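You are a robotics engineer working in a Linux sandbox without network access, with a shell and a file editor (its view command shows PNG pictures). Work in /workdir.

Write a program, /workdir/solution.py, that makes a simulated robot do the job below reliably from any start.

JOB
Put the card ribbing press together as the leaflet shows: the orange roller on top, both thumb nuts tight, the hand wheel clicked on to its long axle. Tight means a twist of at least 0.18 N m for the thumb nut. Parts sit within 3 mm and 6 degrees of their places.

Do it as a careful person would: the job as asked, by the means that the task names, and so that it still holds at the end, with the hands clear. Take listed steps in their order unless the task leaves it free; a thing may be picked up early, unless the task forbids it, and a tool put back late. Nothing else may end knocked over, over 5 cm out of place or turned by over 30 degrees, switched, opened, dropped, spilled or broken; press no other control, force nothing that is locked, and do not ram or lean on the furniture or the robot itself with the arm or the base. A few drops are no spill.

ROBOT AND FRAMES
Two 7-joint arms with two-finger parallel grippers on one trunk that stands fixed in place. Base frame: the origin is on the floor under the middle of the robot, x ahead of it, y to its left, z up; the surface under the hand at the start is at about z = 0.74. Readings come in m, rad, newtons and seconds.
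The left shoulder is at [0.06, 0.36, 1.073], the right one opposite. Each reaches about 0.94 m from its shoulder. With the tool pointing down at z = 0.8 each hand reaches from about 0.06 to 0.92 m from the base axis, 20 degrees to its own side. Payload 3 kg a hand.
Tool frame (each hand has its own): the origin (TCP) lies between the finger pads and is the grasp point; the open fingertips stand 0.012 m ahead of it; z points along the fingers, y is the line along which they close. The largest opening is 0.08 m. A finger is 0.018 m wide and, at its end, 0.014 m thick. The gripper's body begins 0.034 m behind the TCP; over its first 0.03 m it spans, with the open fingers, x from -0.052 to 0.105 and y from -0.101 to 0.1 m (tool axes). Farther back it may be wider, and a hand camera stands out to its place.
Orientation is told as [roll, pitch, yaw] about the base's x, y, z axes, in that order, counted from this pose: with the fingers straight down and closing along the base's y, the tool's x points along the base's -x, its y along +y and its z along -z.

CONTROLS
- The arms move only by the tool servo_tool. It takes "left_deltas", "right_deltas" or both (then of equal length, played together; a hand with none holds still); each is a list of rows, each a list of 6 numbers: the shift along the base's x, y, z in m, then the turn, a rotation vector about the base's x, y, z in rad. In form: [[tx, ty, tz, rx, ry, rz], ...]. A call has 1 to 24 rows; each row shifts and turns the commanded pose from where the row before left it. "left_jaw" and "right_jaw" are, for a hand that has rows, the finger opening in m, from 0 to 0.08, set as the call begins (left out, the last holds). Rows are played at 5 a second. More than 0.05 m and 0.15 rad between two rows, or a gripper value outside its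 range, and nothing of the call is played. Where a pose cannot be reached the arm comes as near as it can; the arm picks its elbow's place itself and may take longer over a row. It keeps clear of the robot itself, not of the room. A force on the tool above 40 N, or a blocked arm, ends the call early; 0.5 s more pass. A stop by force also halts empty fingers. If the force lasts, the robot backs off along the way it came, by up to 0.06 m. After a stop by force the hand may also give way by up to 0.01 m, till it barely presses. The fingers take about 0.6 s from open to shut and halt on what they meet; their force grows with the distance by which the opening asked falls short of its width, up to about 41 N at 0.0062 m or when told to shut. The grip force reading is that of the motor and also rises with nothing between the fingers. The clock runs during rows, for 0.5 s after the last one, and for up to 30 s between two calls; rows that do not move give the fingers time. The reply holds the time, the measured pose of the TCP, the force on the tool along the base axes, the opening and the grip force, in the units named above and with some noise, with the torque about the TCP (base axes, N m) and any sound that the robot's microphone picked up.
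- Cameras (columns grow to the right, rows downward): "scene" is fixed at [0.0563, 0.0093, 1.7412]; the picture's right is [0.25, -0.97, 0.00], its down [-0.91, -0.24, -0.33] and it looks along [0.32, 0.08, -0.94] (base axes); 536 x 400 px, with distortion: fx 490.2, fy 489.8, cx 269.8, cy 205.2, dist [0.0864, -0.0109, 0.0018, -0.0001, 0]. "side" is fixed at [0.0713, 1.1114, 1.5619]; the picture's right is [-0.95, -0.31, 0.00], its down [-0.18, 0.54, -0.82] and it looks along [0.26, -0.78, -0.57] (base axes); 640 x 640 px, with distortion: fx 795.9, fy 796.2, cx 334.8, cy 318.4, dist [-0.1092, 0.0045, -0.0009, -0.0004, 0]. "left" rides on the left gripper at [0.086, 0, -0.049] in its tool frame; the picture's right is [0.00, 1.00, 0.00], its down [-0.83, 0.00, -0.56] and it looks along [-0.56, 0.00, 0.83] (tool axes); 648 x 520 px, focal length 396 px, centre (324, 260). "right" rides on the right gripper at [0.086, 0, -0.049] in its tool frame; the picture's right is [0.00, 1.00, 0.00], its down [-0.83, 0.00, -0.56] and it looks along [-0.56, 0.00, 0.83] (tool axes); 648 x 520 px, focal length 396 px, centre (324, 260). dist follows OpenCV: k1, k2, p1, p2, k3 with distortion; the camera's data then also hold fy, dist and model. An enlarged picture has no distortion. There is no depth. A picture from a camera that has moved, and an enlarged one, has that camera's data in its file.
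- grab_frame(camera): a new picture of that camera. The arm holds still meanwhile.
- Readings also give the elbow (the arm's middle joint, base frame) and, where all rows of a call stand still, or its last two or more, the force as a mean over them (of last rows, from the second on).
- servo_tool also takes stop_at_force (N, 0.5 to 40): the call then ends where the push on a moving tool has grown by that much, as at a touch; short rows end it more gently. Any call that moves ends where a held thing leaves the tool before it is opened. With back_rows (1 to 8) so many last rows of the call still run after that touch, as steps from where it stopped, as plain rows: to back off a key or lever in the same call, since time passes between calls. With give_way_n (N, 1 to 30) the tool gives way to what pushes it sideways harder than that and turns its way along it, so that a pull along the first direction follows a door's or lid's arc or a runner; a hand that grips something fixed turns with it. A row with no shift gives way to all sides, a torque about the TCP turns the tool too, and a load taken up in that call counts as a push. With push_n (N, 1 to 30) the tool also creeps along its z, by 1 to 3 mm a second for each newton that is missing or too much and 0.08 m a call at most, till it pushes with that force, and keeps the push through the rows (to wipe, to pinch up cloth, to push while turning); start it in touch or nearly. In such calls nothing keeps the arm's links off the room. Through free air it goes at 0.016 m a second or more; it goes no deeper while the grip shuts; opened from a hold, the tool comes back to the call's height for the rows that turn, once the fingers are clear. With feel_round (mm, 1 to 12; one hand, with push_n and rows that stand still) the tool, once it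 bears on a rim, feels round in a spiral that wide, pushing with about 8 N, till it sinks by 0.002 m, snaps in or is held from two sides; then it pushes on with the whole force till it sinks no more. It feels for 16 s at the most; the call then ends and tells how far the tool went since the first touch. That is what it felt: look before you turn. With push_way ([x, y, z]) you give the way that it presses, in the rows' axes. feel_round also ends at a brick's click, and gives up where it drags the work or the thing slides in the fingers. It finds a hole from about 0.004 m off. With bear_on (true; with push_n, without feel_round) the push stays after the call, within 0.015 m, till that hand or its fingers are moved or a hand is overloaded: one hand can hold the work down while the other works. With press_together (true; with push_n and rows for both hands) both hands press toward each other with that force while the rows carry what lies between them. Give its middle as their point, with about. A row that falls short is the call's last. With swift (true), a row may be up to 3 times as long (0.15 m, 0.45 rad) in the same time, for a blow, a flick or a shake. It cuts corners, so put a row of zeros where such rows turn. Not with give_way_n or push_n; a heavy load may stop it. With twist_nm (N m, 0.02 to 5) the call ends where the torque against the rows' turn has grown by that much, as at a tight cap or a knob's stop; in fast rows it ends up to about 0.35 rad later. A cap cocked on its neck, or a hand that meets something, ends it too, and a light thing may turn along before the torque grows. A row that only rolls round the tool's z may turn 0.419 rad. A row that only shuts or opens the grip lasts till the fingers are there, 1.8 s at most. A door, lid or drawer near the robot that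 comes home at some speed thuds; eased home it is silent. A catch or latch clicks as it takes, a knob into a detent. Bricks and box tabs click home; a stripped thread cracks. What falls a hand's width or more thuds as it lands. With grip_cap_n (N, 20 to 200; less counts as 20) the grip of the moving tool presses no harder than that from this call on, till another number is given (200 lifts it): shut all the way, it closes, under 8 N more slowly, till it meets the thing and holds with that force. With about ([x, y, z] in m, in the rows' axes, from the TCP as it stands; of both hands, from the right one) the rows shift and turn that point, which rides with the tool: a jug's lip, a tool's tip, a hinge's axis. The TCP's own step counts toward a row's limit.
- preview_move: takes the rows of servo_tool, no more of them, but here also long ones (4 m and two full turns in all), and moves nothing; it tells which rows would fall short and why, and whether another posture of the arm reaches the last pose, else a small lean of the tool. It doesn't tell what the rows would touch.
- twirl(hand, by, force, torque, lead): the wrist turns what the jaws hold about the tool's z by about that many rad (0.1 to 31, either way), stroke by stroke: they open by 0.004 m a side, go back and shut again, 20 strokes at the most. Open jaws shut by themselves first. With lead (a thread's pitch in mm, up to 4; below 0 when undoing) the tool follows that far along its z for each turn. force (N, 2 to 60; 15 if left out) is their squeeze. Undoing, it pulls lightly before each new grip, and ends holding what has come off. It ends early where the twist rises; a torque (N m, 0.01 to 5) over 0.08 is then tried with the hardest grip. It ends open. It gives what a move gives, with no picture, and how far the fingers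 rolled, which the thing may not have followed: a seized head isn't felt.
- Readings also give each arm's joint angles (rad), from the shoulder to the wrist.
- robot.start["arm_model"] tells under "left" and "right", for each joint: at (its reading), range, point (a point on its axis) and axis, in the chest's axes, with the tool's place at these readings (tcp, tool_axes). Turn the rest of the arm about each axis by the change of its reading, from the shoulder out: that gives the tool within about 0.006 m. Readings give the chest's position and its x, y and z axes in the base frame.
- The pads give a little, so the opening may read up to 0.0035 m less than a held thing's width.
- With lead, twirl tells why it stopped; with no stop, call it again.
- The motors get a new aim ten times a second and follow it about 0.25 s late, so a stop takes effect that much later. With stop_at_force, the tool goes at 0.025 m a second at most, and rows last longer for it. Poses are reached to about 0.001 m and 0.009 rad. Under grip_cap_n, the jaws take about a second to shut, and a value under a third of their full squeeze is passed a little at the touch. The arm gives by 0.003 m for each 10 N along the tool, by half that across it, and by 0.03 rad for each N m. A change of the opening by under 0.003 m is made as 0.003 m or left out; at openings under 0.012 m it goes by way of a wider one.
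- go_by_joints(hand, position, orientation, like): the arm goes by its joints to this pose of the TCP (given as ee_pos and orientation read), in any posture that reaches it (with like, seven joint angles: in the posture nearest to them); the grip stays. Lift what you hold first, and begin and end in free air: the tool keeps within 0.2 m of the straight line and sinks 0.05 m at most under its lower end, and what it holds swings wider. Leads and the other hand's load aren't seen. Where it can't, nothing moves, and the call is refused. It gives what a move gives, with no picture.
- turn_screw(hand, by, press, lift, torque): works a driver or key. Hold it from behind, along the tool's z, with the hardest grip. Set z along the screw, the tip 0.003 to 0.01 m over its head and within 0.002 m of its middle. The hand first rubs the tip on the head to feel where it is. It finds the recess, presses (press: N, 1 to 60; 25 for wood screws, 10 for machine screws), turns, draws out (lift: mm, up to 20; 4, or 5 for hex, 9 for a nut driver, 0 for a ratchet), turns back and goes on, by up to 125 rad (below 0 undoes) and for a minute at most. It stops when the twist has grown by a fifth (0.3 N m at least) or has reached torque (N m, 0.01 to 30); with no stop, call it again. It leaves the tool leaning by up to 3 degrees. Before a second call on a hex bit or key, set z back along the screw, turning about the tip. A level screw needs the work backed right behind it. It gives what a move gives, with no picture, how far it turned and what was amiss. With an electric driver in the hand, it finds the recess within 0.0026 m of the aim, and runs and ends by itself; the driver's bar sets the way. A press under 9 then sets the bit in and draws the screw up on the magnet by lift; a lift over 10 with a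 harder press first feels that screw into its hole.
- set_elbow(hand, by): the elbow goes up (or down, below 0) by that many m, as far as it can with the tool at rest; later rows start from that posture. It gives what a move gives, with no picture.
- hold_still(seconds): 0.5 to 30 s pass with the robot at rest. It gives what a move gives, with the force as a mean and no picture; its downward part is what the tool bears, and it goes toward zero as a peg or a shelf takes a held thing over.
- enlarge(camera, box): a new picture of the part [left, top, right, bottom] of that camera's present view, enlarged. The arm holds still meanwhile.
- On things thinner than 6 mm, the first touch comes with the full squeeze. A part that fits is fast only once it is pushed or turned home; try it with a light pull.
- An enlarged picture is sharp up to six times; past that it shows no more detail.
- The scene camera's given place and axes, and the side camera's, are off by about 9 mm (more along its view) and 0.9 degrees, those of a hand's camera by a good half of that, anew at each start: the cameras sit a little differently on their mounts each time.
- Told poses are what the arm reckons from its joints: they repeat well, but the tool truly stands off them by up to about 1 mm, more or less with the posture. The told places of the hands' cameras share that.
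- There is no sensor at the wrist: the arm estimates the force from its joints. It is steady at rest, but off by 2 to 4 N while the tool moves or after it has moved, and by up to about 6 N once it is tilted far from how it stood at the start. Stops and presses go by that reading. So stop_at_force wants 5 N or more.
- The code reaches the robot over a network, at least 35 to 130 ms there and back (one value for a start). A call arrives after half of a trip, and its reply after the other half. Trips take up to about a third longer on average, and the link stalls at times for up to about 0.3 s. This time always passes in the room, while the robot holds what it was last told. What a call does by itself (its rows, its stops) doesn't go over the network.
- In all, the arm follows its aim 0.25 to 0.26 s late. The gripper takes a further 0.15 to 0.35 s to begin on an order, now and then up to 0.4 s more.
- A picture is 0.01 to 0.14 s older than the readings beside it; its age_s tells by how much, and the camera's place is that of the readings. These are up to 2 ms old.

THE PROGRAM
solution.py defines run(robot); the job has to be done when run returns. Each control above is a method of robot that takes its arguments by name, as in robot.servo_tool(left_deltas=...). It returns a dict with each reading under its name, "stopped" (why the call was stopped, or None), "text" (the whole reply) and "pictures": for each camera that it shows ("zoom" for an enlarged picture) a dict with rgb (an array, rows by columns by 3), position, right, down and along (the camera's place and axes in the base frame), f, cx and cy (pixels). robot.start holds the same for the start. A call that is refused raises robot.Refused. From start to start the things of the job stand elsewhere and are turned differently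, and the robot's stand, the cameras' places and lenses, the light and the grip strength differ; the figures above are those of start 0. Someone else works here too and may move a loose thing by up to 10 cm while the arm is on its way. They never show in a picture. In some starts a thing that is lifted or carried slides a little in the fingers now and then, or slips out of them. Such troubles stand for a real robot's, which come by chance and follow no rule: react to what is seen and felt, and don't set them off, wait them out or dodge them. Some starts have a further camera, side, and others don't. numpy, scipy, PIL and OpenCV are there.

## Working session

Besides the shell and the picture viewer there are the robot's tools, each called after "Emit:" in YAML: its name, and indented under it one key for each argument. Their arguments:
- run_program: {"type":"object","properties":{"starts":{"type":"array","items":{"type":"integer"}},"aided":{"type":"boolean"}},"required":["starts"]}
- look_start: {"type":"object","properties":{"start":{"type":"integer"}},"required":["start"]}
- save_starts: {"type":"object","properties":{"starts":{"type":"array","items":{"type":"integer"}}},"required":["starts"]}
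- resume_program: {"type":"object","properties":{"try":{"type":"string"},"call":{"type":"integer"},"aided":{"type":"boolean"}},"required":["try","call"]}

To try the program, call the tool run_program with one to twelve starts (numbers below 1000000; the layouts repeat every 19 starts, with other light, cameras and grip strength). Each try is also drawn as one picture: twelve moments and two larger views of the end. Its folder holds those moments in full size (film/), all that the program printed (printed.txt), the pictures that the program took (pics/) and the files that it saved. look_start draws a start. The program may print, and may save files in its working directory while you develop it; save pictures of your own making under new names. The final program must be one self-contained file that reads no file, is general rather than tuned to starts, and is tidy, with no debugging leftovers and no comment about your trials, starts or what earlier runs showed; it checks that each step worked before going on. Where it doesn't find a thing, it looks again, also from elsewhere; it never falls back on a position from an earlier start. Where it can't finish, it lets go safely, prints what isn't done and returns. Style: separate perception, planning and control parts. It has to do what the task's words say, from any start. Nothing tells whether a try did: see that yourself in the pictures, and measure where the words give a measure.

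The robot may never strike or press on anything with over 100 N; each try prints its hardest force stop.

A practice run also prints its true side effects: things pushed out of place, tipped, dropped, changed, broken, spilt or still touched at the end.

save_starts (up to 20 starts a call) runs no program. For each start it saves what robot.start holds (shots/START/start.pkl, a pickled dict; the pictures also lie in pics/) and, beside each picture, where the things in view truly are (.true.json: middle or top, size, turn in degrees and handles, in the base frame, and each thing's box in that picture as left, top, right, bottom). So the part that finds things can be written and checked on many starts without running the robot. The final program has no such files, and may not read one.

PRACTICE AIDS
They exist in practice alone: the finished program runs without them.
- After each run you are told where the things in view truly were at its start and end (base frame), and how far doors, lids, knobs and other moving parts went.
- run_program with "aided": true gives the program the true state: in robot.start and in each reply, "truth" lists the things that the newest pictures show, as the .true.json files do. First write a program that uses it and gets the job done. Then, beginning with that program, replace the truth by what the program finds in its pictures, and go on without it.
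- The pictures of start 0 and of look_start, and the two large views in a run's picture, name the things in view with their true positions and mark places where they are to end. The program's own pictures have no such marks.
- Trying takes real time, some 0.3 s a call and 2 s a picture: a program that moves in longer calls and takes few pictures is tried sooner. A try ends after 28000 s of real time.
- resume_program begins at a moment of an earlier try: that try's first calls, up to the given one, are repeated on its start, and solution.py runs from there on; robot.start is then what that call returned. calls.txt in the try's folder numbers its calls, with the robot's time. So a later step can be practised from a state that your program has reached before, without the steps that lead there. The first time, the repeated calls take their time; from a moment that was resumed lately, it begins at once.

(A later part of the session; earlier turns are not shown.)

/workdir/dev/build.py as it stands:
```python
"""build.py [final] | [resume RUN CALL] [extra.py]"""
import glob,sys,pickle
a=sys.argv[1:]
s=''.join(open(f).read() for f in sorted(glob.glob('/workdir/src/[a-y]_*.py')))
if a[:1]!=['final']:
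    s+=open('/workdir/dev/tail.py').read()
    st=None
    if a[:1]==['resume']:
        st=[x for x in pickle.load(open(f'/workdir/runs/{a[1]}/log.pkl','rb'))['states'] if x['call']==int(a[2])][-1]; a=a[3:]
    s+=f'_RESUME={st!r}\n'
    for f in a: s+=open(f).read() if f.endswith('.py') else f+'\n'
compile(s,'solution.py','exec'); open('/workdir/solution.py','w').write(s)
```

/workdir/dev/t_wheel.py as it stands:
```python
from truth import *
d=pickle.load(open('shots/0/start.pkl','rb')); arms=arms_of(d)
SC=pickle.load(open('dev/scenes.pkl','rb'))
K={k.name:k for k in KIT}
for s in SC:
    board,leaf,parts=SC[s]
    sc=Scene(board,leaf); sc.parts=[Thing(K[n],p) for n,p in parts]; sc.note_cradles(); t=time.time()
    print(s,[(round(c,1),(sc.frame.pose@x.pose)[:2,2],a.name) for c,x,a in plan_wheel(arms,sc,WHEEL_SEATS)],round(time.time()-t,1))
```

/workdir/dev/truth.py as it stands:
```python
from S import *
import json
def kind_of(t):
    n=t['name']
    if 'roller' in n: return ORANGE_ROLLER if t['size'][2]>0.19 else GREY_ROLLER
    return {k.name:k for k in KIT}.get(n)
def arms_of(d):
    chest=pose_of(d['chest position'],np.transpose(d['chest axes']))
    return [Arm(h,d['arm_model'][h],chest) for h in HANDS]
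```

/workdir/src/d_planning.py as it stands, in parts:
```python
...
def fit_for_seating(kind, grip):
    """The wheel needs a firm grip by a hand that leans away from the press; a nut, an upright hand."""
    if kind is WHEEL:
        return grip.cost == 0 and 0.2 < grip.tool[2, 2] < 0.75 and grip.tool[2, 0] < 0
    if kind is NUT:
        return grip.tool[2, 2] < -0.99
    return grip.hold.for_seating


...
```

```bash
cd /workdir; sed -i 's/0.2 < grip.tool\[2, 2\] < 0.75 and grip.tool\[2, 0\] < 0/-0.75 < grip.tool[2, 2] < -0.2 and grip.tool[2, 0] > 0/' src/d_planning.py; sed -i 's/round(c,1)/round(float(c),1)/; s/WHEEL_SEATS)\]/WHEEL_SEATS)[:2]]/' dev/t_wheel.py; python dev/t_wheel.py; python dev/build.py 'ATTEMPTS=2'
```

```text
3 [(1.7, array([-0.29, -0.96]), 'right'), (2.3, array([0.29, 0.96]), 'left')] 2.6
4 [(1.7, array([-0.05, -1.  ]), 'right'), (1.7, array([0.05, 1.  ]), 'left')] 2.0
5 [(3.3, array([-1.  ,  0.04]), 'left'), (inf, array([ 1.  , -0.04]), 'left')] 2.4
7 [(1.7, array([-0.12, -0.99]), 'right'), (1.7, array([0.12, 0.99]), 'left')] 1.7
8 [(1.7, array([0.18, 0.98]), 'left'), (2.3, array([-0.18, -0.98]), 'right')] 1.8
10 [(1.7, array([-0.27, -0.96]), 'right'), (1.8, array([0.27, 0.96]), 'left')] 2.1
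12 [(1.7, array([ 0.02, -1.  ]), 'right'), (1.7, array([-0.02,  1.  ]), 'left')] 1.7
13 [(4.1, array([0.99, 0.14]), 'left'), (inf, array([0.99, 0.14]), 'right')] 2.6
16 [(inf, array([0.99, 0.14]), 'left'), (inf, array([0.99, 0.14]), 'right')] 2.4
17 [(1.7, array([-0.34,  0.94]), 'left'), (1.9, array([ 0.34, -0.94]), 'right')] 2.3
```

Emit:
run_program:
  starts: [3]
  aided: true

```text
start 3: the program ran to its end; ended at 421 s after 262 calls; force stops 0; side effects: none; picture: runs/007_start3/film.png
truly, at the start (base frame, m): press frame middle [0.636, 0.051, 0.802], turned 73.0 degrees; bearing block middle [0.454, 0.126, 0.763], turned 48.0 degrees; bearing block middle [0.833, 0.344, 0.755], turned -26.0 degrees; bearing block middle [0.446, 0.261, 0.763], turned 17.0 degrees; bearing block middle [0.73, 0.246, 0.763], turned 170.0 degrees; ribbed roller middle [0.52, 0.27, 0.765], turned -3.0 degrees; ribbed roller middle [0.52, -0.279, 0.765], turned 4.0 degrees; feed platform middle [0.675, 0.421, 0.777], turned 81.0 degrees; feed platform middle [0.636, -0.412, 0.777], turned -178.0 degrees; top plate middle [0.485, 0.0, 0.756], turned -90.0 degrees; thumb nut middle [0.423, -0.037, 0.755], turned -97.0 degrees; thumb nut middle [0.645, -0.231, 0.755], turned -158.0 degrees; hand wheel middle [0.605, -0.33, 0.776], turned -91.0 degrees; black project board middle [0.575, 0.0, 0.751], turned -90.0 degrees; folded teal t-shirt middle [0.745, -0.582, 0.771], turned -89.0 degrees
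truly, at the end (base frame, m): press frame middle [0.636, 0.051, 0.802], turned 73.0 degrees; bearing block middle [0.659, 0.123, 0.787], turned 73.0 degrees; bearing block middle [0.614, -0.021, 0.787], turned -107.0 degrees; bearing block middle [0.613, -0.021, 0.817], turned -107.0 degrees; bearing block middle [0.658, 0.123, 0.817], turned -107.0 degrees; ribbed roller middle [0.636, 0.051, 0.792], turned 163.0 degrees; ribbed roller middle [0.639, 0.061, 0.822], turned 163.0 degrees; feed platform middle [0.68, 0.037, 0.791], turned 73.0 degrees; feed platform middle [0.591, 0.065, 0.791], turned -108.0 degrees; top plate middle [0.636, 0.051, 0.84], turned -108.0 degrees; thumb nut middle [0.423, -0.037, 0.755], turned -97.0 degrees; thumb nut middle [0.645, -0.231, 0.755], turned -158.0 degrees; hand wheel middle [0.605, -0.33, 0.776], turned -111.0 degrees
Setback: the top plate does not sit right
Setback: no top plate was found
Not finished: no top plate was found
```

```bash
cd /workdir; cut -c1-190 runs/007_start3/dev.txt
```

```text
[14 15s] identify press frame m=0.52 at [635.62  51.52 748.67] err [-0.36  0.5   1.17] tilt 0.0/0 (2.3s)
[15 15s] identify top plate m=0.76 at [484.71   1.04 758.73] err [-0.29  1.04  2.73] tilt 0.5/0 (0.9s)
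[16 15s] identify grey roller m=0.78 at [519.33 270.25 765.59] err [-0.67  0.25  0.59] tilt 88.6/90 (0.8s)
[17 15s] identify feed platform m=0.85 at [674.58 421.9  776.14] err [-0.42  0.9  -1.06] tilt 0.0/0 (0.6s)
[18 15s] identify feed platform m=0.21 at [372.03  11.2  776.01] err [-263.82  423.2    -1.12] tilt 48.2/0 (1.7s)
[19 15s] identify feed platform m=0.21 at [372.26 357.1  776.01] err [-302.6   -63.89   -1.12] tilt 47.5/0 (2.0s)
[20 15s] identify bearing block m=0.81 at [729.85 246.66 762.55] err [-0.15  0.66 -0.45] tilt 0.5/0 (0.7s)
[21 15s] identify bearing block m=0.87 at [453.55 125.97 763.77] err [-0.45 -0.03  0.77] tilt 0.3/0 (0.5s)
[22 15s] identify bearing block m=0.87 at [445.29 260.97 764.24] err [-0.71 -0.03  1.24] tilt 179.9/0 (0.5s)
[23 15s] identify thumb nut m=0.92 at [422.95 -36.97 755.81] err [-0.05  0.03  0.81] tilt 0.3/0 (0.6s)
[24 15s] identify thumb nut m=0.76 at [ 645.35 -230.43  755.24] err [0.35 0.57 0.24] tilt 0.3/0 (0.6s)
[25 15s] identify bearing block m=0.78 at [829.33 344.04 759.81] err [-3.67  0.04  4.81] tilt 0.9/0 (0.3s)
[27 15s] identify press frame m=0.60 at [635.58  51.21 747.76] err [-0.32  0.15  0.26] tilt 0.1/0 (1.6s)
[28 15s] identify orange roller m=0.44 at [ 519.27 -270.04  764.47] err [-0.74 -0.04 -0.35] tilt 88.8/90 (0.6s)
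[29 15s] identify feed platform m=0.88 at [ 635.44 -412.32  776.02] err [-0.56 -0.32 -1.18] tilt 0.3/0 (0.6s)
[30 15s] identify hand wheel m=0.84 at [ 604.25 -327.74  775.77] err [-0.75  2.26 -0.23] tilt 90.8/90 (0.2s)
[35 36s] identify orange roller m=0.76 at [ 519.53 -270.86  763.92] err [-0.49 17.14 -1.16] tilt 90.5/90 (0.3s)
[35 36s] plan_transfer bearing block 1.2 left hold (0, 0, 7) gc 0.0 tilt 0 0 slide 26  (1.2s)
[38 48s] identify bearing block m=0.76 at [453.86 125.86 763.01] err [-0.14 -0.14  0.01] tilt 1.0/0 (0.4s)
[38 48s] find_again bearing block m=0.76 moved 0.8 0.9 err [-0.14 -0.14  0.01] tilt 1.0/0 (0.5s)
[40 50s] fit reach_for bearing block m=0.70 n=604 moved [ 0.41  0.22  0.31 15.09 -7.42 -2.23] err [-0.03  0.32  0.31] tilt 0.1/0 (0.1s)
[41 52s] feel reach_for short 1.1 off [-0.47 -0.95  0.12 -1.13 -2.28  5.01] F [1.4 0.7 0.6] (0.0s)
[42 53s] set_jaw 0 -> 25.9 q [ 0.38  0.4   0.12  2.5  -0.19  0.24 -0.05] ik [ 0.54  0.39  0.    2.51  0.    0.24 -0.2 ] (0.0s)
[44 55s] fit sight_load bearing block m=0.83 n=263 moved [-0.01  0.22  0.19  6.81  0.09  2.14] err [-0.47  0.12  0.29] tilt 0.3/0 (0.0s)
[46 57s] fit sight_load bearing block m=0.82 n=263 moved [ 0.01 -0.35 -0.23 -1.43 -1.66  1.5 ] err [ 0.1  -0.01  0.06] tilt 0.3/0 (0.0s)
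[46 57s] fit sight_frame press frame m=0.69 n=851 moved [ 0.22 -0.03  0.49  0.28 -1.6   3.24] err [-0.24  0.26  0.75] tilt 0.2/0 (0.1s)
[48 59s] fit sight_load bearing block m=0.86 n=263 moved [-0.01  0.    0.01  0.17  0.3   1.49] err [-0.07  0.62  0.07] tilt 0.2/0 (0.0s)
[48 59s] fit sight_frame press frame m=0.64 n=1548 moved [ 0.01 -0.03  0.19 -0.52  0.03  0.55] err [-0.23  0.27  0.93] tilt 0.2/0 (0.1s)
[49 62s] feel lower_in short 0.6 off [-0.29  0.49 -0.18  3.8   2.74  1.27] F [-0.3  0.2 -0.1] (0.0s)
[52 65s] fit sight_frame press frame m=0.68 n=782 moved [-0.2   0.02  0.11 -0.61  0.49  0.1 ] err [-0.33  0.12  1.04] tilt 0.1/0 (0.1s)
[52 65s] fit confirm bearing block m=0.74 n=131 moved [ 0.41 -0.26 -0.79 -4.45  2.22 -3.09] err [ 0.01  0.17 -0.13] tilt 0.2/0 (0.0s)
[52 65s] plan_transfer bearing block 1.2 left hold (0, 0, 7) gc 0.0 tilt 1 0 slide 26  (0.6s)
[54 69s] identify bearing block m=0.48 at [830.72 339.4  761.24] err [-2.28 -4.6   6.24] tilt 4.5/0 (1.0s)
[54 69s] find_again bearing block m=0.48 moved 5.0 5.2 err [-2.28 -4.6   6.24] tilt 4.5/0 (1.1s)
[56 72s] fit reach_for bearing block m=0.45 n=612 moved [ -0.55  -2.73  -3.54   5.49  15.92 -18.58] err [-0.8  -2.57  2.5 ] tilt 4.7/0 (0.1s)
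[56 72s] plan_transfer bearing block 1.3 left hold (0, 0, 7) gc 0.0 tilt 4 0 slide 26  (0.6s)
[58 74s] identify bearing block m=0.52 at [831.98 341.42 759.12] err [-1.02 -2.58  4.12] tilt 0.6/0 (0.9s)
[58 74s] find_again bearing block m=0.52 moved 3.2 4.1 err [-1.02 -2.58  4.12] tilt 0.6/0 (1.0s)
[60 76s] fit reach_for bearing block m=0.78 n=604 moved [ -0.11  -2.83  -3.93   3.18   5.35 -23.11] err [ 0.23 -0.06  0.17] tilt 0.6/0 (0.1s)
[61 78s] feel reach_for short 0.9 off [-0.75  0.03 -0.54  1.41 -2.2  -4.09] F [0.  0.6 0.5] (0.0s)
[62 79s] set_jaw 0 -> 25.9 q [ 0.12  1.18 -0.17  1.    0.2   0.98  1.05] ik [0.02 1.16 0.   1.01 0.   0.97 1.13] (0.0s)
[64 81s] fit sight_load bearing block m=0.83 n=264 moved [-0.03  0.23 -0.04 -3.84  1.03  2.48] err [-0.57 -0.34  0.06] tilt 0.6/0 (0.0s)
[66 85s] fit sight_load bearing block m=0.83 n=264 moved [ 0.03  0.07 -0.06  8.72 -0.48  1.27] err [-0.58  0.65  0.1 ] tilt 0.5/1 (0.0s)
[66 85s] fit sight_frame press frame m=0.68 n=851 moved [ 0.02  0.49  0.06  0.21  1.57 -0.11] err [-0.76  0.36  1.1 ] tilt 0.1/0 (0.1s)
[68 87s] fit sight_load bearing block m=0.86 n=264 moved [-0.01 -0.13  0.07 -3.01  0.24  0.56] err [-0.52  0.44  0.07] tilt 0.3/0 (0.0s)
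[68 87s] fit sight_frame press frame m=0.65 n=1533 moved [-0.03 -0.3  -0.22 -0.61  0.78 -0.01] err [-0.5   0.3   0.88] tilt 0.1/0 (0.1s)
[69 90s] feel lower_in short 0.8 off [-0.7   0.22 -0.34  2.43  4.34  0.05] F [-1.   0.9  1. ] (0.0s)
[72 93s] fit sight_frame press frame m=0.66 n=789 moved [-0.06  0.15 -0.   -0.22 -0.07 -1.5 ] err [-0.68  0.28  0.87] tilt 0.1/0 (0.1s)
[72 93s] fit confirm bearing block m=0.78 n=115 moved [-0.13  0.9  -0.58  3.13  0.82 -5.57] err [ 0.11  0.46 -0.16] tilt 0.1/0 (0.0s)
[72 93s] plan_transfer grey roller 0.7 left hold (0, 0, 10) gc 0.2 tilt 14 15 slide 0  (0.8s)
[74 98s] identify grey roller m=0.65 at [519.59 270.21 765.26] err [-0.41  0.21  0.26] tilt 89.4/90 (0.7s)
[74 98s] find_again grey roller m=0.65 moved 0.4 0.8 err [-0.41  0.21  0.26] tilt 89.4/90 (0.8s)
[76 100s] fit reach_for grey roller m=0.75 n=566 moved [ 1.72  0.94 -0.59  4.31 -8.33  0.  ] err [-0.43 -0.39  2.22] tilt 90.0/90 (0.1s)
[77 103s] feel reach_for short 0.9 off [-0.09 -0.73 -0.53 -0.81 -0.16 -0.53] F [-0.8  1.2  1.6] (0.0s)
[78 104s] set_jaw 0 -> 28.6 q [0.21 0.43 0.02 2.42 0.83 0.34 1.01] ik [-0.11  0.44  0.31  2.45  0.53  0.25  1.22] (0.0s)
[80 105s] fit sight_load grey roller m=0.71 n=194 moved [ 0.47 -0.05 -0.27 -1.03 16.36 -0.  ] err [0.04 0.29 2.14] tilt 91.0/90 (0.0s)
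[83 114s] fit sight_load grey roller m=0.74 n=193 moved [ 0.29 -0.15  0.04 -5.6  -4.48  0.  ] err [ 0.37 -0.04  1.98] tilt 89.7/89 (0.0s)
[83 114s] fit sight_frame press frame m=0.62 n=553 moved [-0.   -0.73  0.27 -0.49 -0.82  1.95] err [-0.02  0.03  1.15] tilt 0.0/0 (0.1s)
[85 115s] fit sight_load grey roller m=0.80 n=193 moved [ 0.19  0.02 -0.01 -0.93 -2.06  0.  ] err [-0.11 -0.24  2.17] tilt 90.1/89 (0.0s)
[85 115s] fit sight_frame press frame m=0.60 n=1144 moved [ 0.12 -0.02 -0.04  0.56  0.82 -1.04] err [0.08 0.17 1.11] tilt 0.1/0 (0.1s)
[86 119s]   stopped: stopped in row 14 (left hand): the force on the tool changed by as much as was asked; the commanded pose now lies on the row's line, as far along as the tool got
[86 119s] feel lower_in short 2.8 off [ 0.17 -0.18 -2.81 -4.43  5.09  1.38] F [ 1.2 -0.1  1.2] (0.0s)
[88 121s] fit sight_load grey roller m=0.78 n=193 moved [-0.11  0.01  0.03  0.36 12.15  0.  ] err [-0.18  0.3   1.64] tilt 90.6/90 (0.0s)
[88 121s] fit sight_frame press frame m=0.61 n=564 moved [ 0.12 -0.17  0.21 -0.96 -0.29 -0.65] err [0.23 0.23 1.32] tilt 0.0/0 (0.1s)
[90 122s] fit sight_load grey roller m=0.83 n=194 moved [ 0.15  0.04 -0.   -0.1  -0.79 -0.  ] err [-0.25  0.49  1.69] tilt 90.5/90 (0.0s)
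[90 122s] fit sight_frame press frame m=0.57 n=1155 moved [-0.13  0.08  0.22 -1.22 -0.28  0.24] err [0.04 0.14 1.53] tilt 0.1/0 (0.1s)
[91 126s] feel lower_in short 2.5 off [ 0.31  0.48 -2.38  5.17  5.15 -0.12] F [0.6 1.3 4.4] (0.0s)
[94 130s] fit sight_frame press frame m=0.66 n=705 moved [-0.03 -0.02 -0.27  0.01 -1.31  1.37] err [0.03 0.03 1.27] tilt 0.1/0 (0.1s)
[94 130s] fit confirm grey roller m=0.72 n=290 moved [-1.36 -0.61 -0.23  3.8   4.88 -0.  ] err [ 0.57 -0.35  0.63] tilt 90.2/90 (0.0s)
[94 130s] plan_transfer feed platform 0.3 left hold (54.2, 8, 26.5) gc 0.3 tilt 0 0 slide 0  (1.4s)
[96 135s] identify feed platform m=0.70 at [674.75 421.3  776.99] err [-0.26  0.3  -0.21] tilt 0.7/0 (0.7s)
[96 135s] find_again feed platform m=0.70 moved 1.0 0.8 err [-0.25  0.3  -0.23] tilt 0.7/0 (0.8s)
[98 137s] fit reach_for feed platform m=0.73 n=733 moved [ 0.23 -0.2  -0.16 -2.78 -5.39  1.03] err [-0.01  0.5  -0.39] tilt 0.4/0 (0.0s)
[99 140s] feel reach_for short 0.4 off [-0.22  0.04  0.33  1.88 -0.88 -3.95] F [-0.1  0.4  0.3] (0.0s)
[100 141s] set_jaw 0 -> 5.4 q [ 0.01  0.6  -0.02  1.96  0.04  0.59 -0.2 ] ik [-0.02  0.6   0.    1.96  0.01  0.59 -0.18] (0.0s)
[102 142s] fit sight_load feed platform m=0.66 n=239 moved [-0.31  0.32  0.22  1.48  3.18 -4.23] err [ 0.07  0.64 -0.23] tilt 0.4/0 (0.0s)
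[104 146s] fit sight_load feed platform m=0.75 n=241 moved [ 0.02 -0.11  0.07 -6.87 -3.67  1.51] err [ 0.33  0.82 -0.7 ] tilt 0.4/0 (0.0s)
[104 146s] fit sight_frame press frame m=0.57 n=536 moved [ 0.14  0.01 -0.33 -0.3  -0.03 -6.24] err [0.05 0.17 0.94] tilt 0.1/0 (0.1s)
[106 148s] fit sight_load feed platform m=0.76 n=240 moved [ 0.04 -0.7   0.41 -2.16 -1.12 -1.43] err [-0.1   0.11  0.41] tilt 0.3/1 (0.0s)
[106 148s] fit sight_frame press frame m=0.55 n=941 moved [-0.14 -0.05  0.    0.56  0.53  0.22] err [0.09 0.04 0.94] tilt 0.1/0 (0.1s)
[107 150s] feel lower_in short 0.8 off [ 0.25  0.2  -0.75  3.22  1.83 -4.16] F [0.3 1.4 3.4] (0.0s)
[110 153s] fit sight_frame press frame m=0.69 n=314 moved [ 0.15  0.46  0.36  0.91 -0.11  5.68] err [-0.26  0.3   1.31] tilt 0.0/0 (0.1s)
[110 153s] fit confirm feed platform m=0.86 n=358 moved [ 0.42  0.29 -0.54 -5.72 -1.47  3.21] err [0.36 0.18 0.08] tilt 0.3/0 (0.0s)
[110 153s] plan_transfer feed platform 0.4 right hold (54.2, -8, 26.5) gc 0.3 tilt 0 0 slide 0  (0.3s)
[115 166s] find_again feed platform m=0.87 moved 1.2 0.9 err [ 0.44 -0.27 -0.49] tilt 0.5/0 (0.1s)
[117 167s] fit reach_for feed platform m=0.87 n=688 moved [-0.1   0.06  0.17  1.83  3.1  -0.62] err [ 0.34 -0.21 -0.32] tilt 0.3/0 (0.0s)
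[118 169s] feel reach_for short 0.6 off [ 0.6   0.15  0.13 -4.22  2.96 -2.38] F [0.  0.8 0.1] (0.0s)
[119 170s] set_jaw 0 -> 5.4 q [-0.1   0.41  0.02  2.31 -0.    0.41  1.45] ik [-0.09  0.41  0.    2.31  0.01  0.41  1.44] (0.0s)
[121 172s] fit sight_load feed platform m=0.77 n=220 moved [-0.04  1.31 -0.81  5.76 -3.59  4.43] err [ 0.49 -0.99 -0.85] tilt 0.3/0 (0.0s)
[123 176s] fit sight_load feed platform m=0.84 n=222 moved [ 0.15 -0.47  0.37 -9.83 -1.85  3.64] err [ 0.55 -0.16 -0.67] tilt 0.5/1 (0.0s)
[123 176s] fit sight_frame press frame m=0.71 n=510 moved [-0.19 -0.07 -0.34  0.1   0.16 -4.9 ] err [-0.25  0.11  0.97] tilt 0.0/0 (0.1s)
[125 178s] fit sight_load feed platform m=0.83 n=221 moved [ 0.09  0.14 -0.18  1.29 -0.22 -1.61] err [ 0.59  0.41 -0.6 ] tilt 0.2/0 (0.0s)
[125 178s] fit sight_frame press frame m=0.70 n=833 moved [-0.11  0.   -0.08 -0.07  0.44  0.9 ] err [-0.27  0.03  0.88] tilt 0.0/0 (0.1s)
[126 180s] feel lower_in short 1.3 off [-0.23  1.05 -0.76  5.89  1.07  2.93] F [-1.1  0.3  0.2] (0.0s)
[129 183s] fit sight_frame press frame m=0.77 n=452 moved [-0.48 -0.01 -0.32  0.46  1.35  1.62] err [-0.36 -0.37  0.57] tilt 0.1/0 (0.1s)
[129 183s] fit confirm feed platform m=0.91 n=339 moved [-0.04  0.31 -0.66 10.09 -8.1  -4.59] err [-0.1  -0.58 -0.79] tilt 0.7/0 (0.0s)
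[129 183s] plan_transfer bearing block 0.2 left hold (0, 0, 7) gc 0.0 tilt 0 0 slide 0  (0.6s)
[132 194s] identify bearing block m=0.74 at [729.96 246.14 763.41] err [-0.04  0.14  0.41] tilt 0.7/0 (1.0s)
[132 194s] find_again bearing block m=0.75 moved 1.0 0.8 err [-0.03  0.16  0.41] tilt 0.7/0 (1.0s)
[134 197s] fit reach_for bearing block m=0.77 n=604 moved [ 0.13 -0.18  0.22 -6.02 -8.46 -5.24] err [-0.14  0.36  0.63] tilt 0.1/0 (0.1s)
[135 199s] feel reach_for short 0.2 off [ 0.04 -0.05 -0.17 -1.25 -2.85  2.62] F [0.  1.4 0.2] (0.0s)
[136 200s] set_jaw 0 -> 25.9 q [-0.2   0.88  0.42  1.63 -0.48  0.73 -1.29] ik [ 0.17  0.82  0.    1.65  0.    0.67 -1.57] (0.0s)
[138 201s] fit sight_load bearing block m=0.82 n=264 moved [ 0.05 -0.04 -0.44  6.53 -1.75  0.97] err [0.37 1.03 0.86] tilt 0.4/0 (0.0s)
[140 206s] fit sight_load bearing block m=0.68 n=262 moved [-0.01 -0.45 -0.34 -5.63 -1.13  1.91] err [0.54 0.38 0.42] tilt 0.3/0 (0.0s)
[140 206s] fit sight_frame press frame m=0.78 n=359 moved [ 0.91 -0.28  0.31  0.44 -2.27  2.32] err [0.15 0.29 0.88] tilt 0.1/0 (0.1s)
[142 207s] fit sight_load bearing block m=0.84 n=262 moved [-0.02 -0.05  0.08 -0.79  0.56  0.47] err [-0.61 -0.13  0.8 ] tilt 0.2/0 (0.0s)
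[142 207s] fit sight_frame press frame m=0.76 n=616 moved [-0.04  0.17  0.14  0.08 -0.8   0.6 ] err [-0.03  0.26  1.02] tilt 0.1/0 (0.1s)
[143 210s] feel lower_in short 0.7 off [-0.7   0.03 -0.04  4.57 -2.55 -2.41] F [ 0.8 -0.5  0.2] (0.0s)
[146 213s] fit sight_frame press frame m=0.82 n=303 moved [-0.05  0.18 -0.08 -0.07 -0.75  0.78] err [-0.23  0.22  0.94] tilt 0.2/0 (0.1s)
[146 213s] fit confirm bearing block m=0.82 n=178 moved [-0.11 -0.03 -0.71 -1.12  1.58  1.18] err [-0.33 -0.2  -0.07] tilt 0.1/0 (0.0s)
[146 213s] plan_transfer bearing block 10.0 left hold (-9, 0, -8) gc 0.5 tilt 30 60 slide 0 STOPOVER (15.0s)
[148 233s] identify bearing block m=0.80 at [445.99 261.13 763.23] err [-0.01  0.13  0.23] tilt 0.7/0 (0.3s)
[148 233s] find_again bearing block m=0.80 moved 1.2 179.2 err [-0.01  0.13  0.23] tilt 0.7/0 (0.4s)
[148 233s] plan_transfer bearing block 0.0 right hold (0, 0, 7) gc 0.0 tilt 1 0 slide 0  (0.3s)
[153 249s] identify bearing block m=0.80 at [445.86 261.28 763.16] err [-0.14  0.28  0.16] tilt 178.6/0 (0.4s)
[153 249s] find_again bearing block m=0.80 moved 0.2 178.4 err [-0.14  0.28  0.16] tilt 178.6/0 (0.4s)
[153 249s] plan_transfer bearing block 10.0 left hold (-9, 0, -8) gc 0.5 tilt 30 60 slide 0 STOPOVER (14.6s)
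[158 280s] identify bearing block m=0.78 at [446.29 260.89 763.33] err [ 0.29 -0.11  0.33] tilt 0.6/0 (0.4s)
[158 280s] find_again bearing block m=0.78 moved 0.6 178.2 err [ 0.29 -0.11  0.33] tilt 0.6/0 (0.4s)
[158 280s] plan_transfer bearing block 0.0 right hold (0, 0, 7) gc 0.0 tilt 1 0 slide 0  (0.3s)
[163 295s] identify bearing block m=0.82 at [445.64 260.82 763.23] err [-0.36 -0.18  0.23] tilt 0.8/0 (0.4s)
[163 295s] find_again bearing block m=0.82 moved 0.7 1.4 err [-0.36 -0.18  0.23] tilt 0.8/0 (0.4s)
[165 297s] fit reach_for bearing block m=0.80 n=604 moved [ 0.24 -0.27  0.44 -9.19 -0.66 -0.45] err [-0.05 -0.37  0.66] tilt 0.3/0 (0.1s)
[166 299s] feel reach_for short 0.9 off [ 0.66 -0.15  0.66 -0.41 -4.13 -2.37] F [-0.1  0.3  0.4] (0.0s)
[167 300s] set_jaw 0 -> 25.9 q [ 0.68  1.03  0.45  1.35 -0.5   0.86 -0.62] ik [ 1.01  0.96  0.    1.37  0.    0.8  -0.87] (0.0s)
[169 301s] fit sight_load bearing block m=0.74 n=262 moved [ 0.04 -0.73  0.25  2.69 -1.17 -0.19] err [-0.38 -0.53  0.15] tilt 0.4/0 (0.0s)
[171 307s] fit sight_load bearing block m=0.88 n=262 moved [-0.02 -0.13 -0.06  9.1  -0.9  -0.76] err [-0.05 -0.26  0.89] tilt 0.5/0 (0.0s)
[171 307s] fit sight_frame press frame m=0.75 n=320 moved [-0.43 -0.09  0.28  0.43  1.7  -4.51] err [-0.22 -0.14  1.22] tilt 0.1/0 (0.1s)
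[173 308s] fit sight_load bearing block m=0.86 n=262 moved [ 0.    0.01  0.01  0.55 -0.26 -0.13] err [-0.36 -0.42  0.21] tilt 0.4/0 (0.0s)
[173 308s] fit sight_frame press frame m=0.82 n=561 moved [ 0.09 -0.14 -0.07 -0.32  0.16 -0.42] err [-0.07 -0.08  1.14] tilt 0.1/0 (0.1s)
[174 311s] feel lower_in short 0.7 off [ 0.11  0.52 -0.43  2.42  3.63 -3.14] F [-0.1  1.1  0.9] (0.0s)
[177 314s] fit sight_frame press frame m=0.85 n=289 moved [ 0.08  0.22 -0.18 -0.29  0.65  0.55] err [-0.26  0.1   0.96] tilt 0.0/0 (0.1s)
[177 314s] fit confirm bearing block m=0.82 n=191 moved [ 0.37 -0.19 -0.35 -1.23  4.65 -5.73] err [0.25 0.17 0.1 ] tilt 0.3/0 (0.0s)
[177 314s] plan_brace press frame 1.3 right hold (-45, 0, 4.5) gc 0.0 tilt 30  (0.8s)
[177 314s] plan_brace NONE (0.5s)
[177 314s] plan_brace NONE (0.2s)
[177 314s] plan_brace press frame 1.4 left hold (-45, 0, 4.5) gc 0.0 tilt 30  (0.6s)
[177 314s] plan_transfer orange roller 0.4 right hold (0, 0, 0) gc 0.0 tilt 1 0 slide 0  (0.5s)
[179 321s] find_again orange roller m=0.77 moved 2.0 0.5 err [-0.13 18.33  0.51] tilt 90.0/90 (0.1s)
[181 322s] fit reach_for orange roller m=0.78 n=561 moved [ 0.75  0.01  0.29  0.86  4.57 -0.  ] err [-0.09 18.62  1.3 ] tilt 89.8/90 (0.0s)
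[182 324s] feel reach_for short 0.4 off [ 0.39 -0.21  0.06  1.98  2.97  3.61] F [0.3 1.1 1.3] (0.0s)
[183 326s] set_jaw 0 -> 28.5 q [ 0.37  0.43 -0.13  2.46  0.24  0.26  1.59] ik [0.19 0.42 0.01 2.47 0.01 0.25 1.76] (0.0s)
[185 327s] fit sight_load orange roller m=0.79 n=214 moved [-0.25  0.01 -0.43  2.34 -5.3   0.  ] err [-0.69 18.79  1.96] tilt 89.9/90 (0.0s)
[188 334s] fit sight_load orange roller m=0.84 n=214 moved [-0.14  0.01 -0.05 -0.54  0.78 -0.  ] err [ -5.58 -17.42   1.29] tilt 90.1/90 (0.0s)
[188 334s] fit sight_frame press frame m=0.78 n=152 moved [-0.19  0.08 -0.05  0.71 -0.01  0.54] err [-0.35 -0.07  0.91] tilt 0.0/0 (0.1s)
[190 336s] fit sight_load orange roller m=0.82 n=214 moved [ 0.02 -0.04  0.01 -0.72 -0.32  0.  ] err [ -5.47 -17.98   1.53] tilt 90.0/90 (0.0s)
[190 336s] fit sight_frame press frame m=0.72 n=343 moved [-0.1  -0.13  0.02  0.66  0.78 -0.63] err [-0.22 -0.17  0.93] tilt 0.0/0 (0.1s)
[191 338s] feel lower_in short 2.5 off [-0.41  0.31 -2.4  -0.62 -1.47 -3.05] F [0.5 1.5 4. ] (0.0s)
[194 341s] fit sight_frame press frame m=0.74 n=304 moved [-0.13 -0.13 -0.23 -0.76  0.75  0.37] err [-0.16 -0.29  0.71] tilt 0.0/0 (0.1s)
[194 341s] fit confirm orange roller m=0.82 n=271 moved [ -2.9   -0.34  -0.11  -4.19 -10.32   0.  ] err [ -6.05 -18.67   1.72] tilt 89.3/90 (0.0s)
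[194 341s] plan_transfer top plate 4.3 left hold (20, 0, 4.5) gc 1.6 tilt 46 45 slide 0  (1.2s)
[198 355s] find_again top plate m=0.93 moved 2.0 0.7 err [ 0.05 -0.35  1.26] tilt 0.3/0 (0.1s)
[200 356s] fit reach_for top plate m=0.98 n=322 moved [ 0.    0.11 -0.47  0.61  1.41  0.96] err [-0.06 -0.35  0.79] tilt 0.3/0 (0.0s)
[201 358s] feel reach_for short 0.6 off [-0.04 -0.53  0.32 -6.76  2.3   2.43] F [-0.5 -0.4  1.6] (0.0s)
[202 360s] set_jaw 0 -> 55.8 q [ 0.32  1.11  0.77  1.48 -1.04  1.7  -0.17] ik [ 0.99  0.9  -0.13  1.54 -0.38  1.36 -0.48] (0.0s)
[204 362s] fit sight_load top plate m=0.99 n=132 moved [ 0.12 -0.15 -0.43 -0.83  0.38  4.12] err [ 0.05 -0.47  0.51] tilt 0.4/0 (0.0s)
[207 366s] fit sight_load top plate m=0.98 n=133 moved [-0.12 -0.03 -0.44 -1.75  3.87  0.04] err [-0.68  0.13  0.4 ] tilt 0.3/0 (0.0s)
[207 366s] fit sight_frame press frame m=0.48 n=13 moved [ 0.52 -0.49 -0.    0.   -0.01 -1.18] err [0.46 0.07 0.7 ] tilt 0.0/0 (0.0s)
[210 368s] fit sight_load top plate m=0.99 n=133 moved [ 0.02 -0.   -0.04 -0.05  0.87 -0.23] err [-0.95  0.01  0.26] tilt 0.1/1 (0.0s)
[210 368s] fit sight_frame press frame m=0.41 n=31 moved [ 0.08  0.51  0.06  0.01 -0.04 -1.37] err [-0.01  0.29  0.77] tilt 0.0/0 (0.1s)
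[211 373s] feel lower_in short 0.5 off [-0.2   0.04 -0.48 -4.79  3.05  2.11] F [ 0.9  0.1 -0.2] (0.0s)
[214 376s] fit sight_frame press frame m=0.52 n=101 moved [-0.57  0.29  0.07  0.15 -0.09  3.78] err [-0.46 -0.17  0.84] tilt 0.0/0 (0.1s)
[214 376s] fit confirm top plate m=0.95 n=154 moved [ -1.88  -0.9    4.15  -5.66  -3.14 -10.7 ] err [-0.12 -2.17  5.02] tilt 0.0/0 (0.0s)
[214 376s] PRINT Setback: the top plate does not sit right
[219 386s] identify top plate m=0.14 at [ 816.66 -157.78  783.67] err [ 180.66 -208.78  -56.33] tilt 25.0/0 (0.6s)
[220 386s] identify top plate m=0.11 at [841.86  -9.81 760.31] err [205.86 -60.81 -79.69] tilt 33.3/0 (0.5s)
[221 386s] identify hand wheel m=0.26 at [365.52  54.12 774.2 ] err [-239.48  384.12   -1.8 ] tilt 80.9/90 (0.7s)
[222 386s] identify hand wheel m=0.17 at [371.16 282.73 774.24] err [-233.84  612.73   -1.76] tilt 89.8/90 (1.0s)
[223 386s] identify hand wheel m=0.08 at [ 942.74 -245.29  766.  ] err [337.74  84.71 -10.  ] tilt 155.6/90 (0.5s)
[224 386s] identify thumb nut m=0.94 at [423.6  -36.1  755.44] err [0.6  0.9  0.44] tilt 0.2/0 (0.3s)
[225 386s] identify thumb nut m=0.63 at [ 646.04 -228.94  755.12] err [1.04 2.06 0.12] tilt 0.3/0 (0.7s)
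[227 386s] identify top plate m=0.19 at [711.23 193.99 765.85] err [ 75.23 142.99 -74.15] tilt 165.1/0 (0.6s)
[228 386s] identify top plate m=0.12 at [813.7   17.75 783.52] err [177.7  -33.25 -56.48] tilt 19.1/0 (0.5s)
[229 386s] identify top plate m=0.23 at [835.11 -95.81 760.62] err [ 199.11 -146.81  -79.38] tilt 32.6/0 (0.5s)
[230 386s] identify top plate m=0.21 at [ 760.13 -504.82  760.32] err [ 124.13 -555.82  -79.68] tilt 27.0/0 (0.6s)
[231 386s] identify top plate m=0.16 at [ 650.39 -537.45  783.66] err [  14.39 -588.45  -56.34] tilt 28.0/0 (0.5s)
[232 386s] identify top plate m=0.08 at [ 652.25 -559.98  783.63] err [  16.25 -610.98  -56.37] tilt 22.4/0 (0.6s)
[233 386s] identify hand wheel m=0.78 at [ 605.73 -327.5   775.73] err [ 0.73  2.5  -0.27] tilt 90.8/90 (0.2s)
[237 400s] identify top plate m=0.09 at [844.2  -34.02 756.11] err [208.2  -85.02 -83.89] tilt 12.2/0 (0.5s)
[239 400s] identify top plate m=0.19 at [ 817.81 -182.12  783.47] err [ 181.81 -233.12  -56.53] tilt 14.5/0 (0.5s)
[240 400s] identify top plate m=0.13 at [827.52  -7.36 783.72] err [191.52 -58.36 -56.28] tilt 30.3/0 (0.5s)
[241 400s] identify top plate m=0.24 at [ 744.56 -478.87  783.63] err [ 108.56 -529.87  -56.37] tilt 18.2/0 (0.5s)
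[242 400s] identify top plate m=0.04 at [997.51 -54.59 756.12] err [ 361.51 -105.59  -83.88] tilt 8.7/0 (0.5s)
[246 408s] identify top plate m=0.14 at [ 842.   -185.47  760.29] err [ 206.   -236.47  -79.71] tilt 27.4/0 (0.5s)
[247 408s] identify top plate m=0.12 at [839.36  -5.42 760.65] err [203.36 -56.42 -79.35] tilt 27.0/0 (0.5s)
[249 408s] identify top plate m=0.23 at [831.94 -87.6  755.64] err [ 195.94 -138.6   -84.36] tilt 10.7/0 (0.5s)
[250 408s] identify top plate m=0.10 at [836.08   1.49 760.21] err [200.08 -49.51 -79.79] tilt 21.4/0 (0.5s)
[251 408s] identify top plate m=0.31 at [ 729.22 -501.83  783.59] err [  93.22 -552.83  -56.41] tilt 24.3/0 (0.6s)
[252 408s] identify top plate m=0.14 at [ 650.01 -548.2   783.72] err [  14.01 -599.2   -56.28] tilt 22.4/0 (0.5s)
[253 408s] identify top plate m=0.08 at [ 649.33 -569.13  760.33] err [  13.33 -620.13  -79.67] tilt 15.7/0 (0.5s)
[257 418s] identify top plate m=0.15 at [ 831.73 -188.65  755.8 ] err [ 195.73 -239.65  -84.2 ] tilt 5.9/0 (0.5s)
[259 418s] identify top plate m=0.23 at [ 717.75 -498.21  783.81] err [  81.75 -549.21  -56.19] tilt 30.5/0 (0.7s)
[260 418s] identify top plate m=0.23 at [830.44 -95.36 765.53] err [ 194.44 -146.36  -74.47] tilt 141.1/0 (0.6s)
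[261 418s] identify top plate m=0.12 at [ 647.37 -549.22  783.63] err [  11.37 -600.22  -56.37] tilt 30.6/0 (0.5s)
[262 418s] identify top plate m=0.08 at [ 646.66 -565.79  783.62] err [  10.66 -616.79  -56.38] tilt 24.1/0 (0.6s)
[262 418s] PRINT Setback: no top plate was found
[262 418s] PRINT Not finished: no top plate was found
[262 418s] END
```

View /workdir/runs/007_start3/film.png

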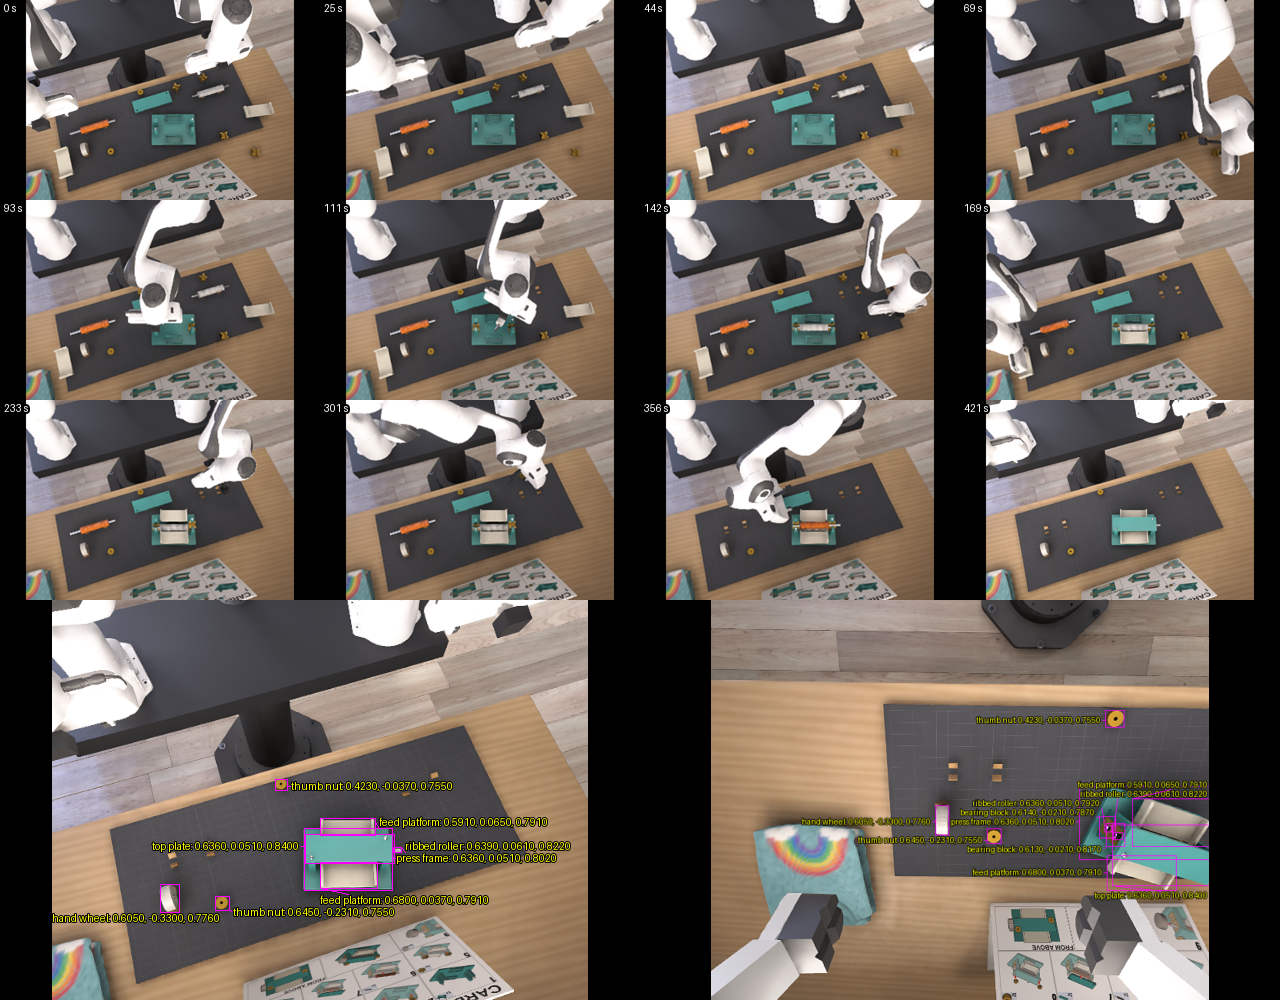

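```bash
cd /workdir
cat > dev/o.py <<'E'
import sys,cv2,numpy as np,glob
r=sys.argv[1]; ims=[]
for a in sys.argv[2:]:
    if '_start' in a: r=a; continue
    if a[0]=='p': ims.append(cv2.imread(sorted(glob.glob(f'/workdir/runs/{r}/pics/{int(a[1:]):03d}_*.png'))[0])[::-1,::-1].copy())
    else: ims.append(cv2.imread(f'/workdir/runs/{r}/o{int(a):03d}.jpg'))
    ims[-1]=cv2.resize(ims[-1],(648,520)); cv2.putText(ims[-1],a,(5,20),0,0.7,(0,255,255),2)
n=2 if len(ims) in(2,4) else min(3,len(ims))
while len(ims)%n: ims.append(ims[0]*0)
m=np.vstack([np.hstack(ims[i:i+n]) for i in range(0,len(ims),n)])
if n==3: m=cv2.resize(m,None,fx=0.8,fy=0.8,interpolation=cv2.INTER_AREA)
cv2.imwrite('/workdir/view/m.png',m)
E
ls runs/007_start3/pics | head -12; head -12 runs/007_start3/calls.txt | cut -c1-150; du -sh runs/007_start3; df -h . | tail -1; python dev/o.py 007_start3 28 179 148 153 207 214
```

```text
000_left.json
000_left.png
000_right.json
000_right.png
000_scene.json
000_scene.png
000_side.json
000_side.png
006_left.json
006_left.png
007_zoom.json
007_zoom.png
1 1.4 s servo_tool
2 2.8 s servo_tool
3 4.5 s servo_tool
4 6.5 s servo_tool
5 6.5 s grab_frame
6 6.6 s enlarge
7 6.6 s enlarge
8 7.9 s grab_frame
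9 8.0 s enlarge
10 8.1 s enlarge
11 13.6 s servo_tool
12 15.4 s servo_tool
67M	runs/007_start3
/dev/vda        252G  2.1G   80G   3% /
```

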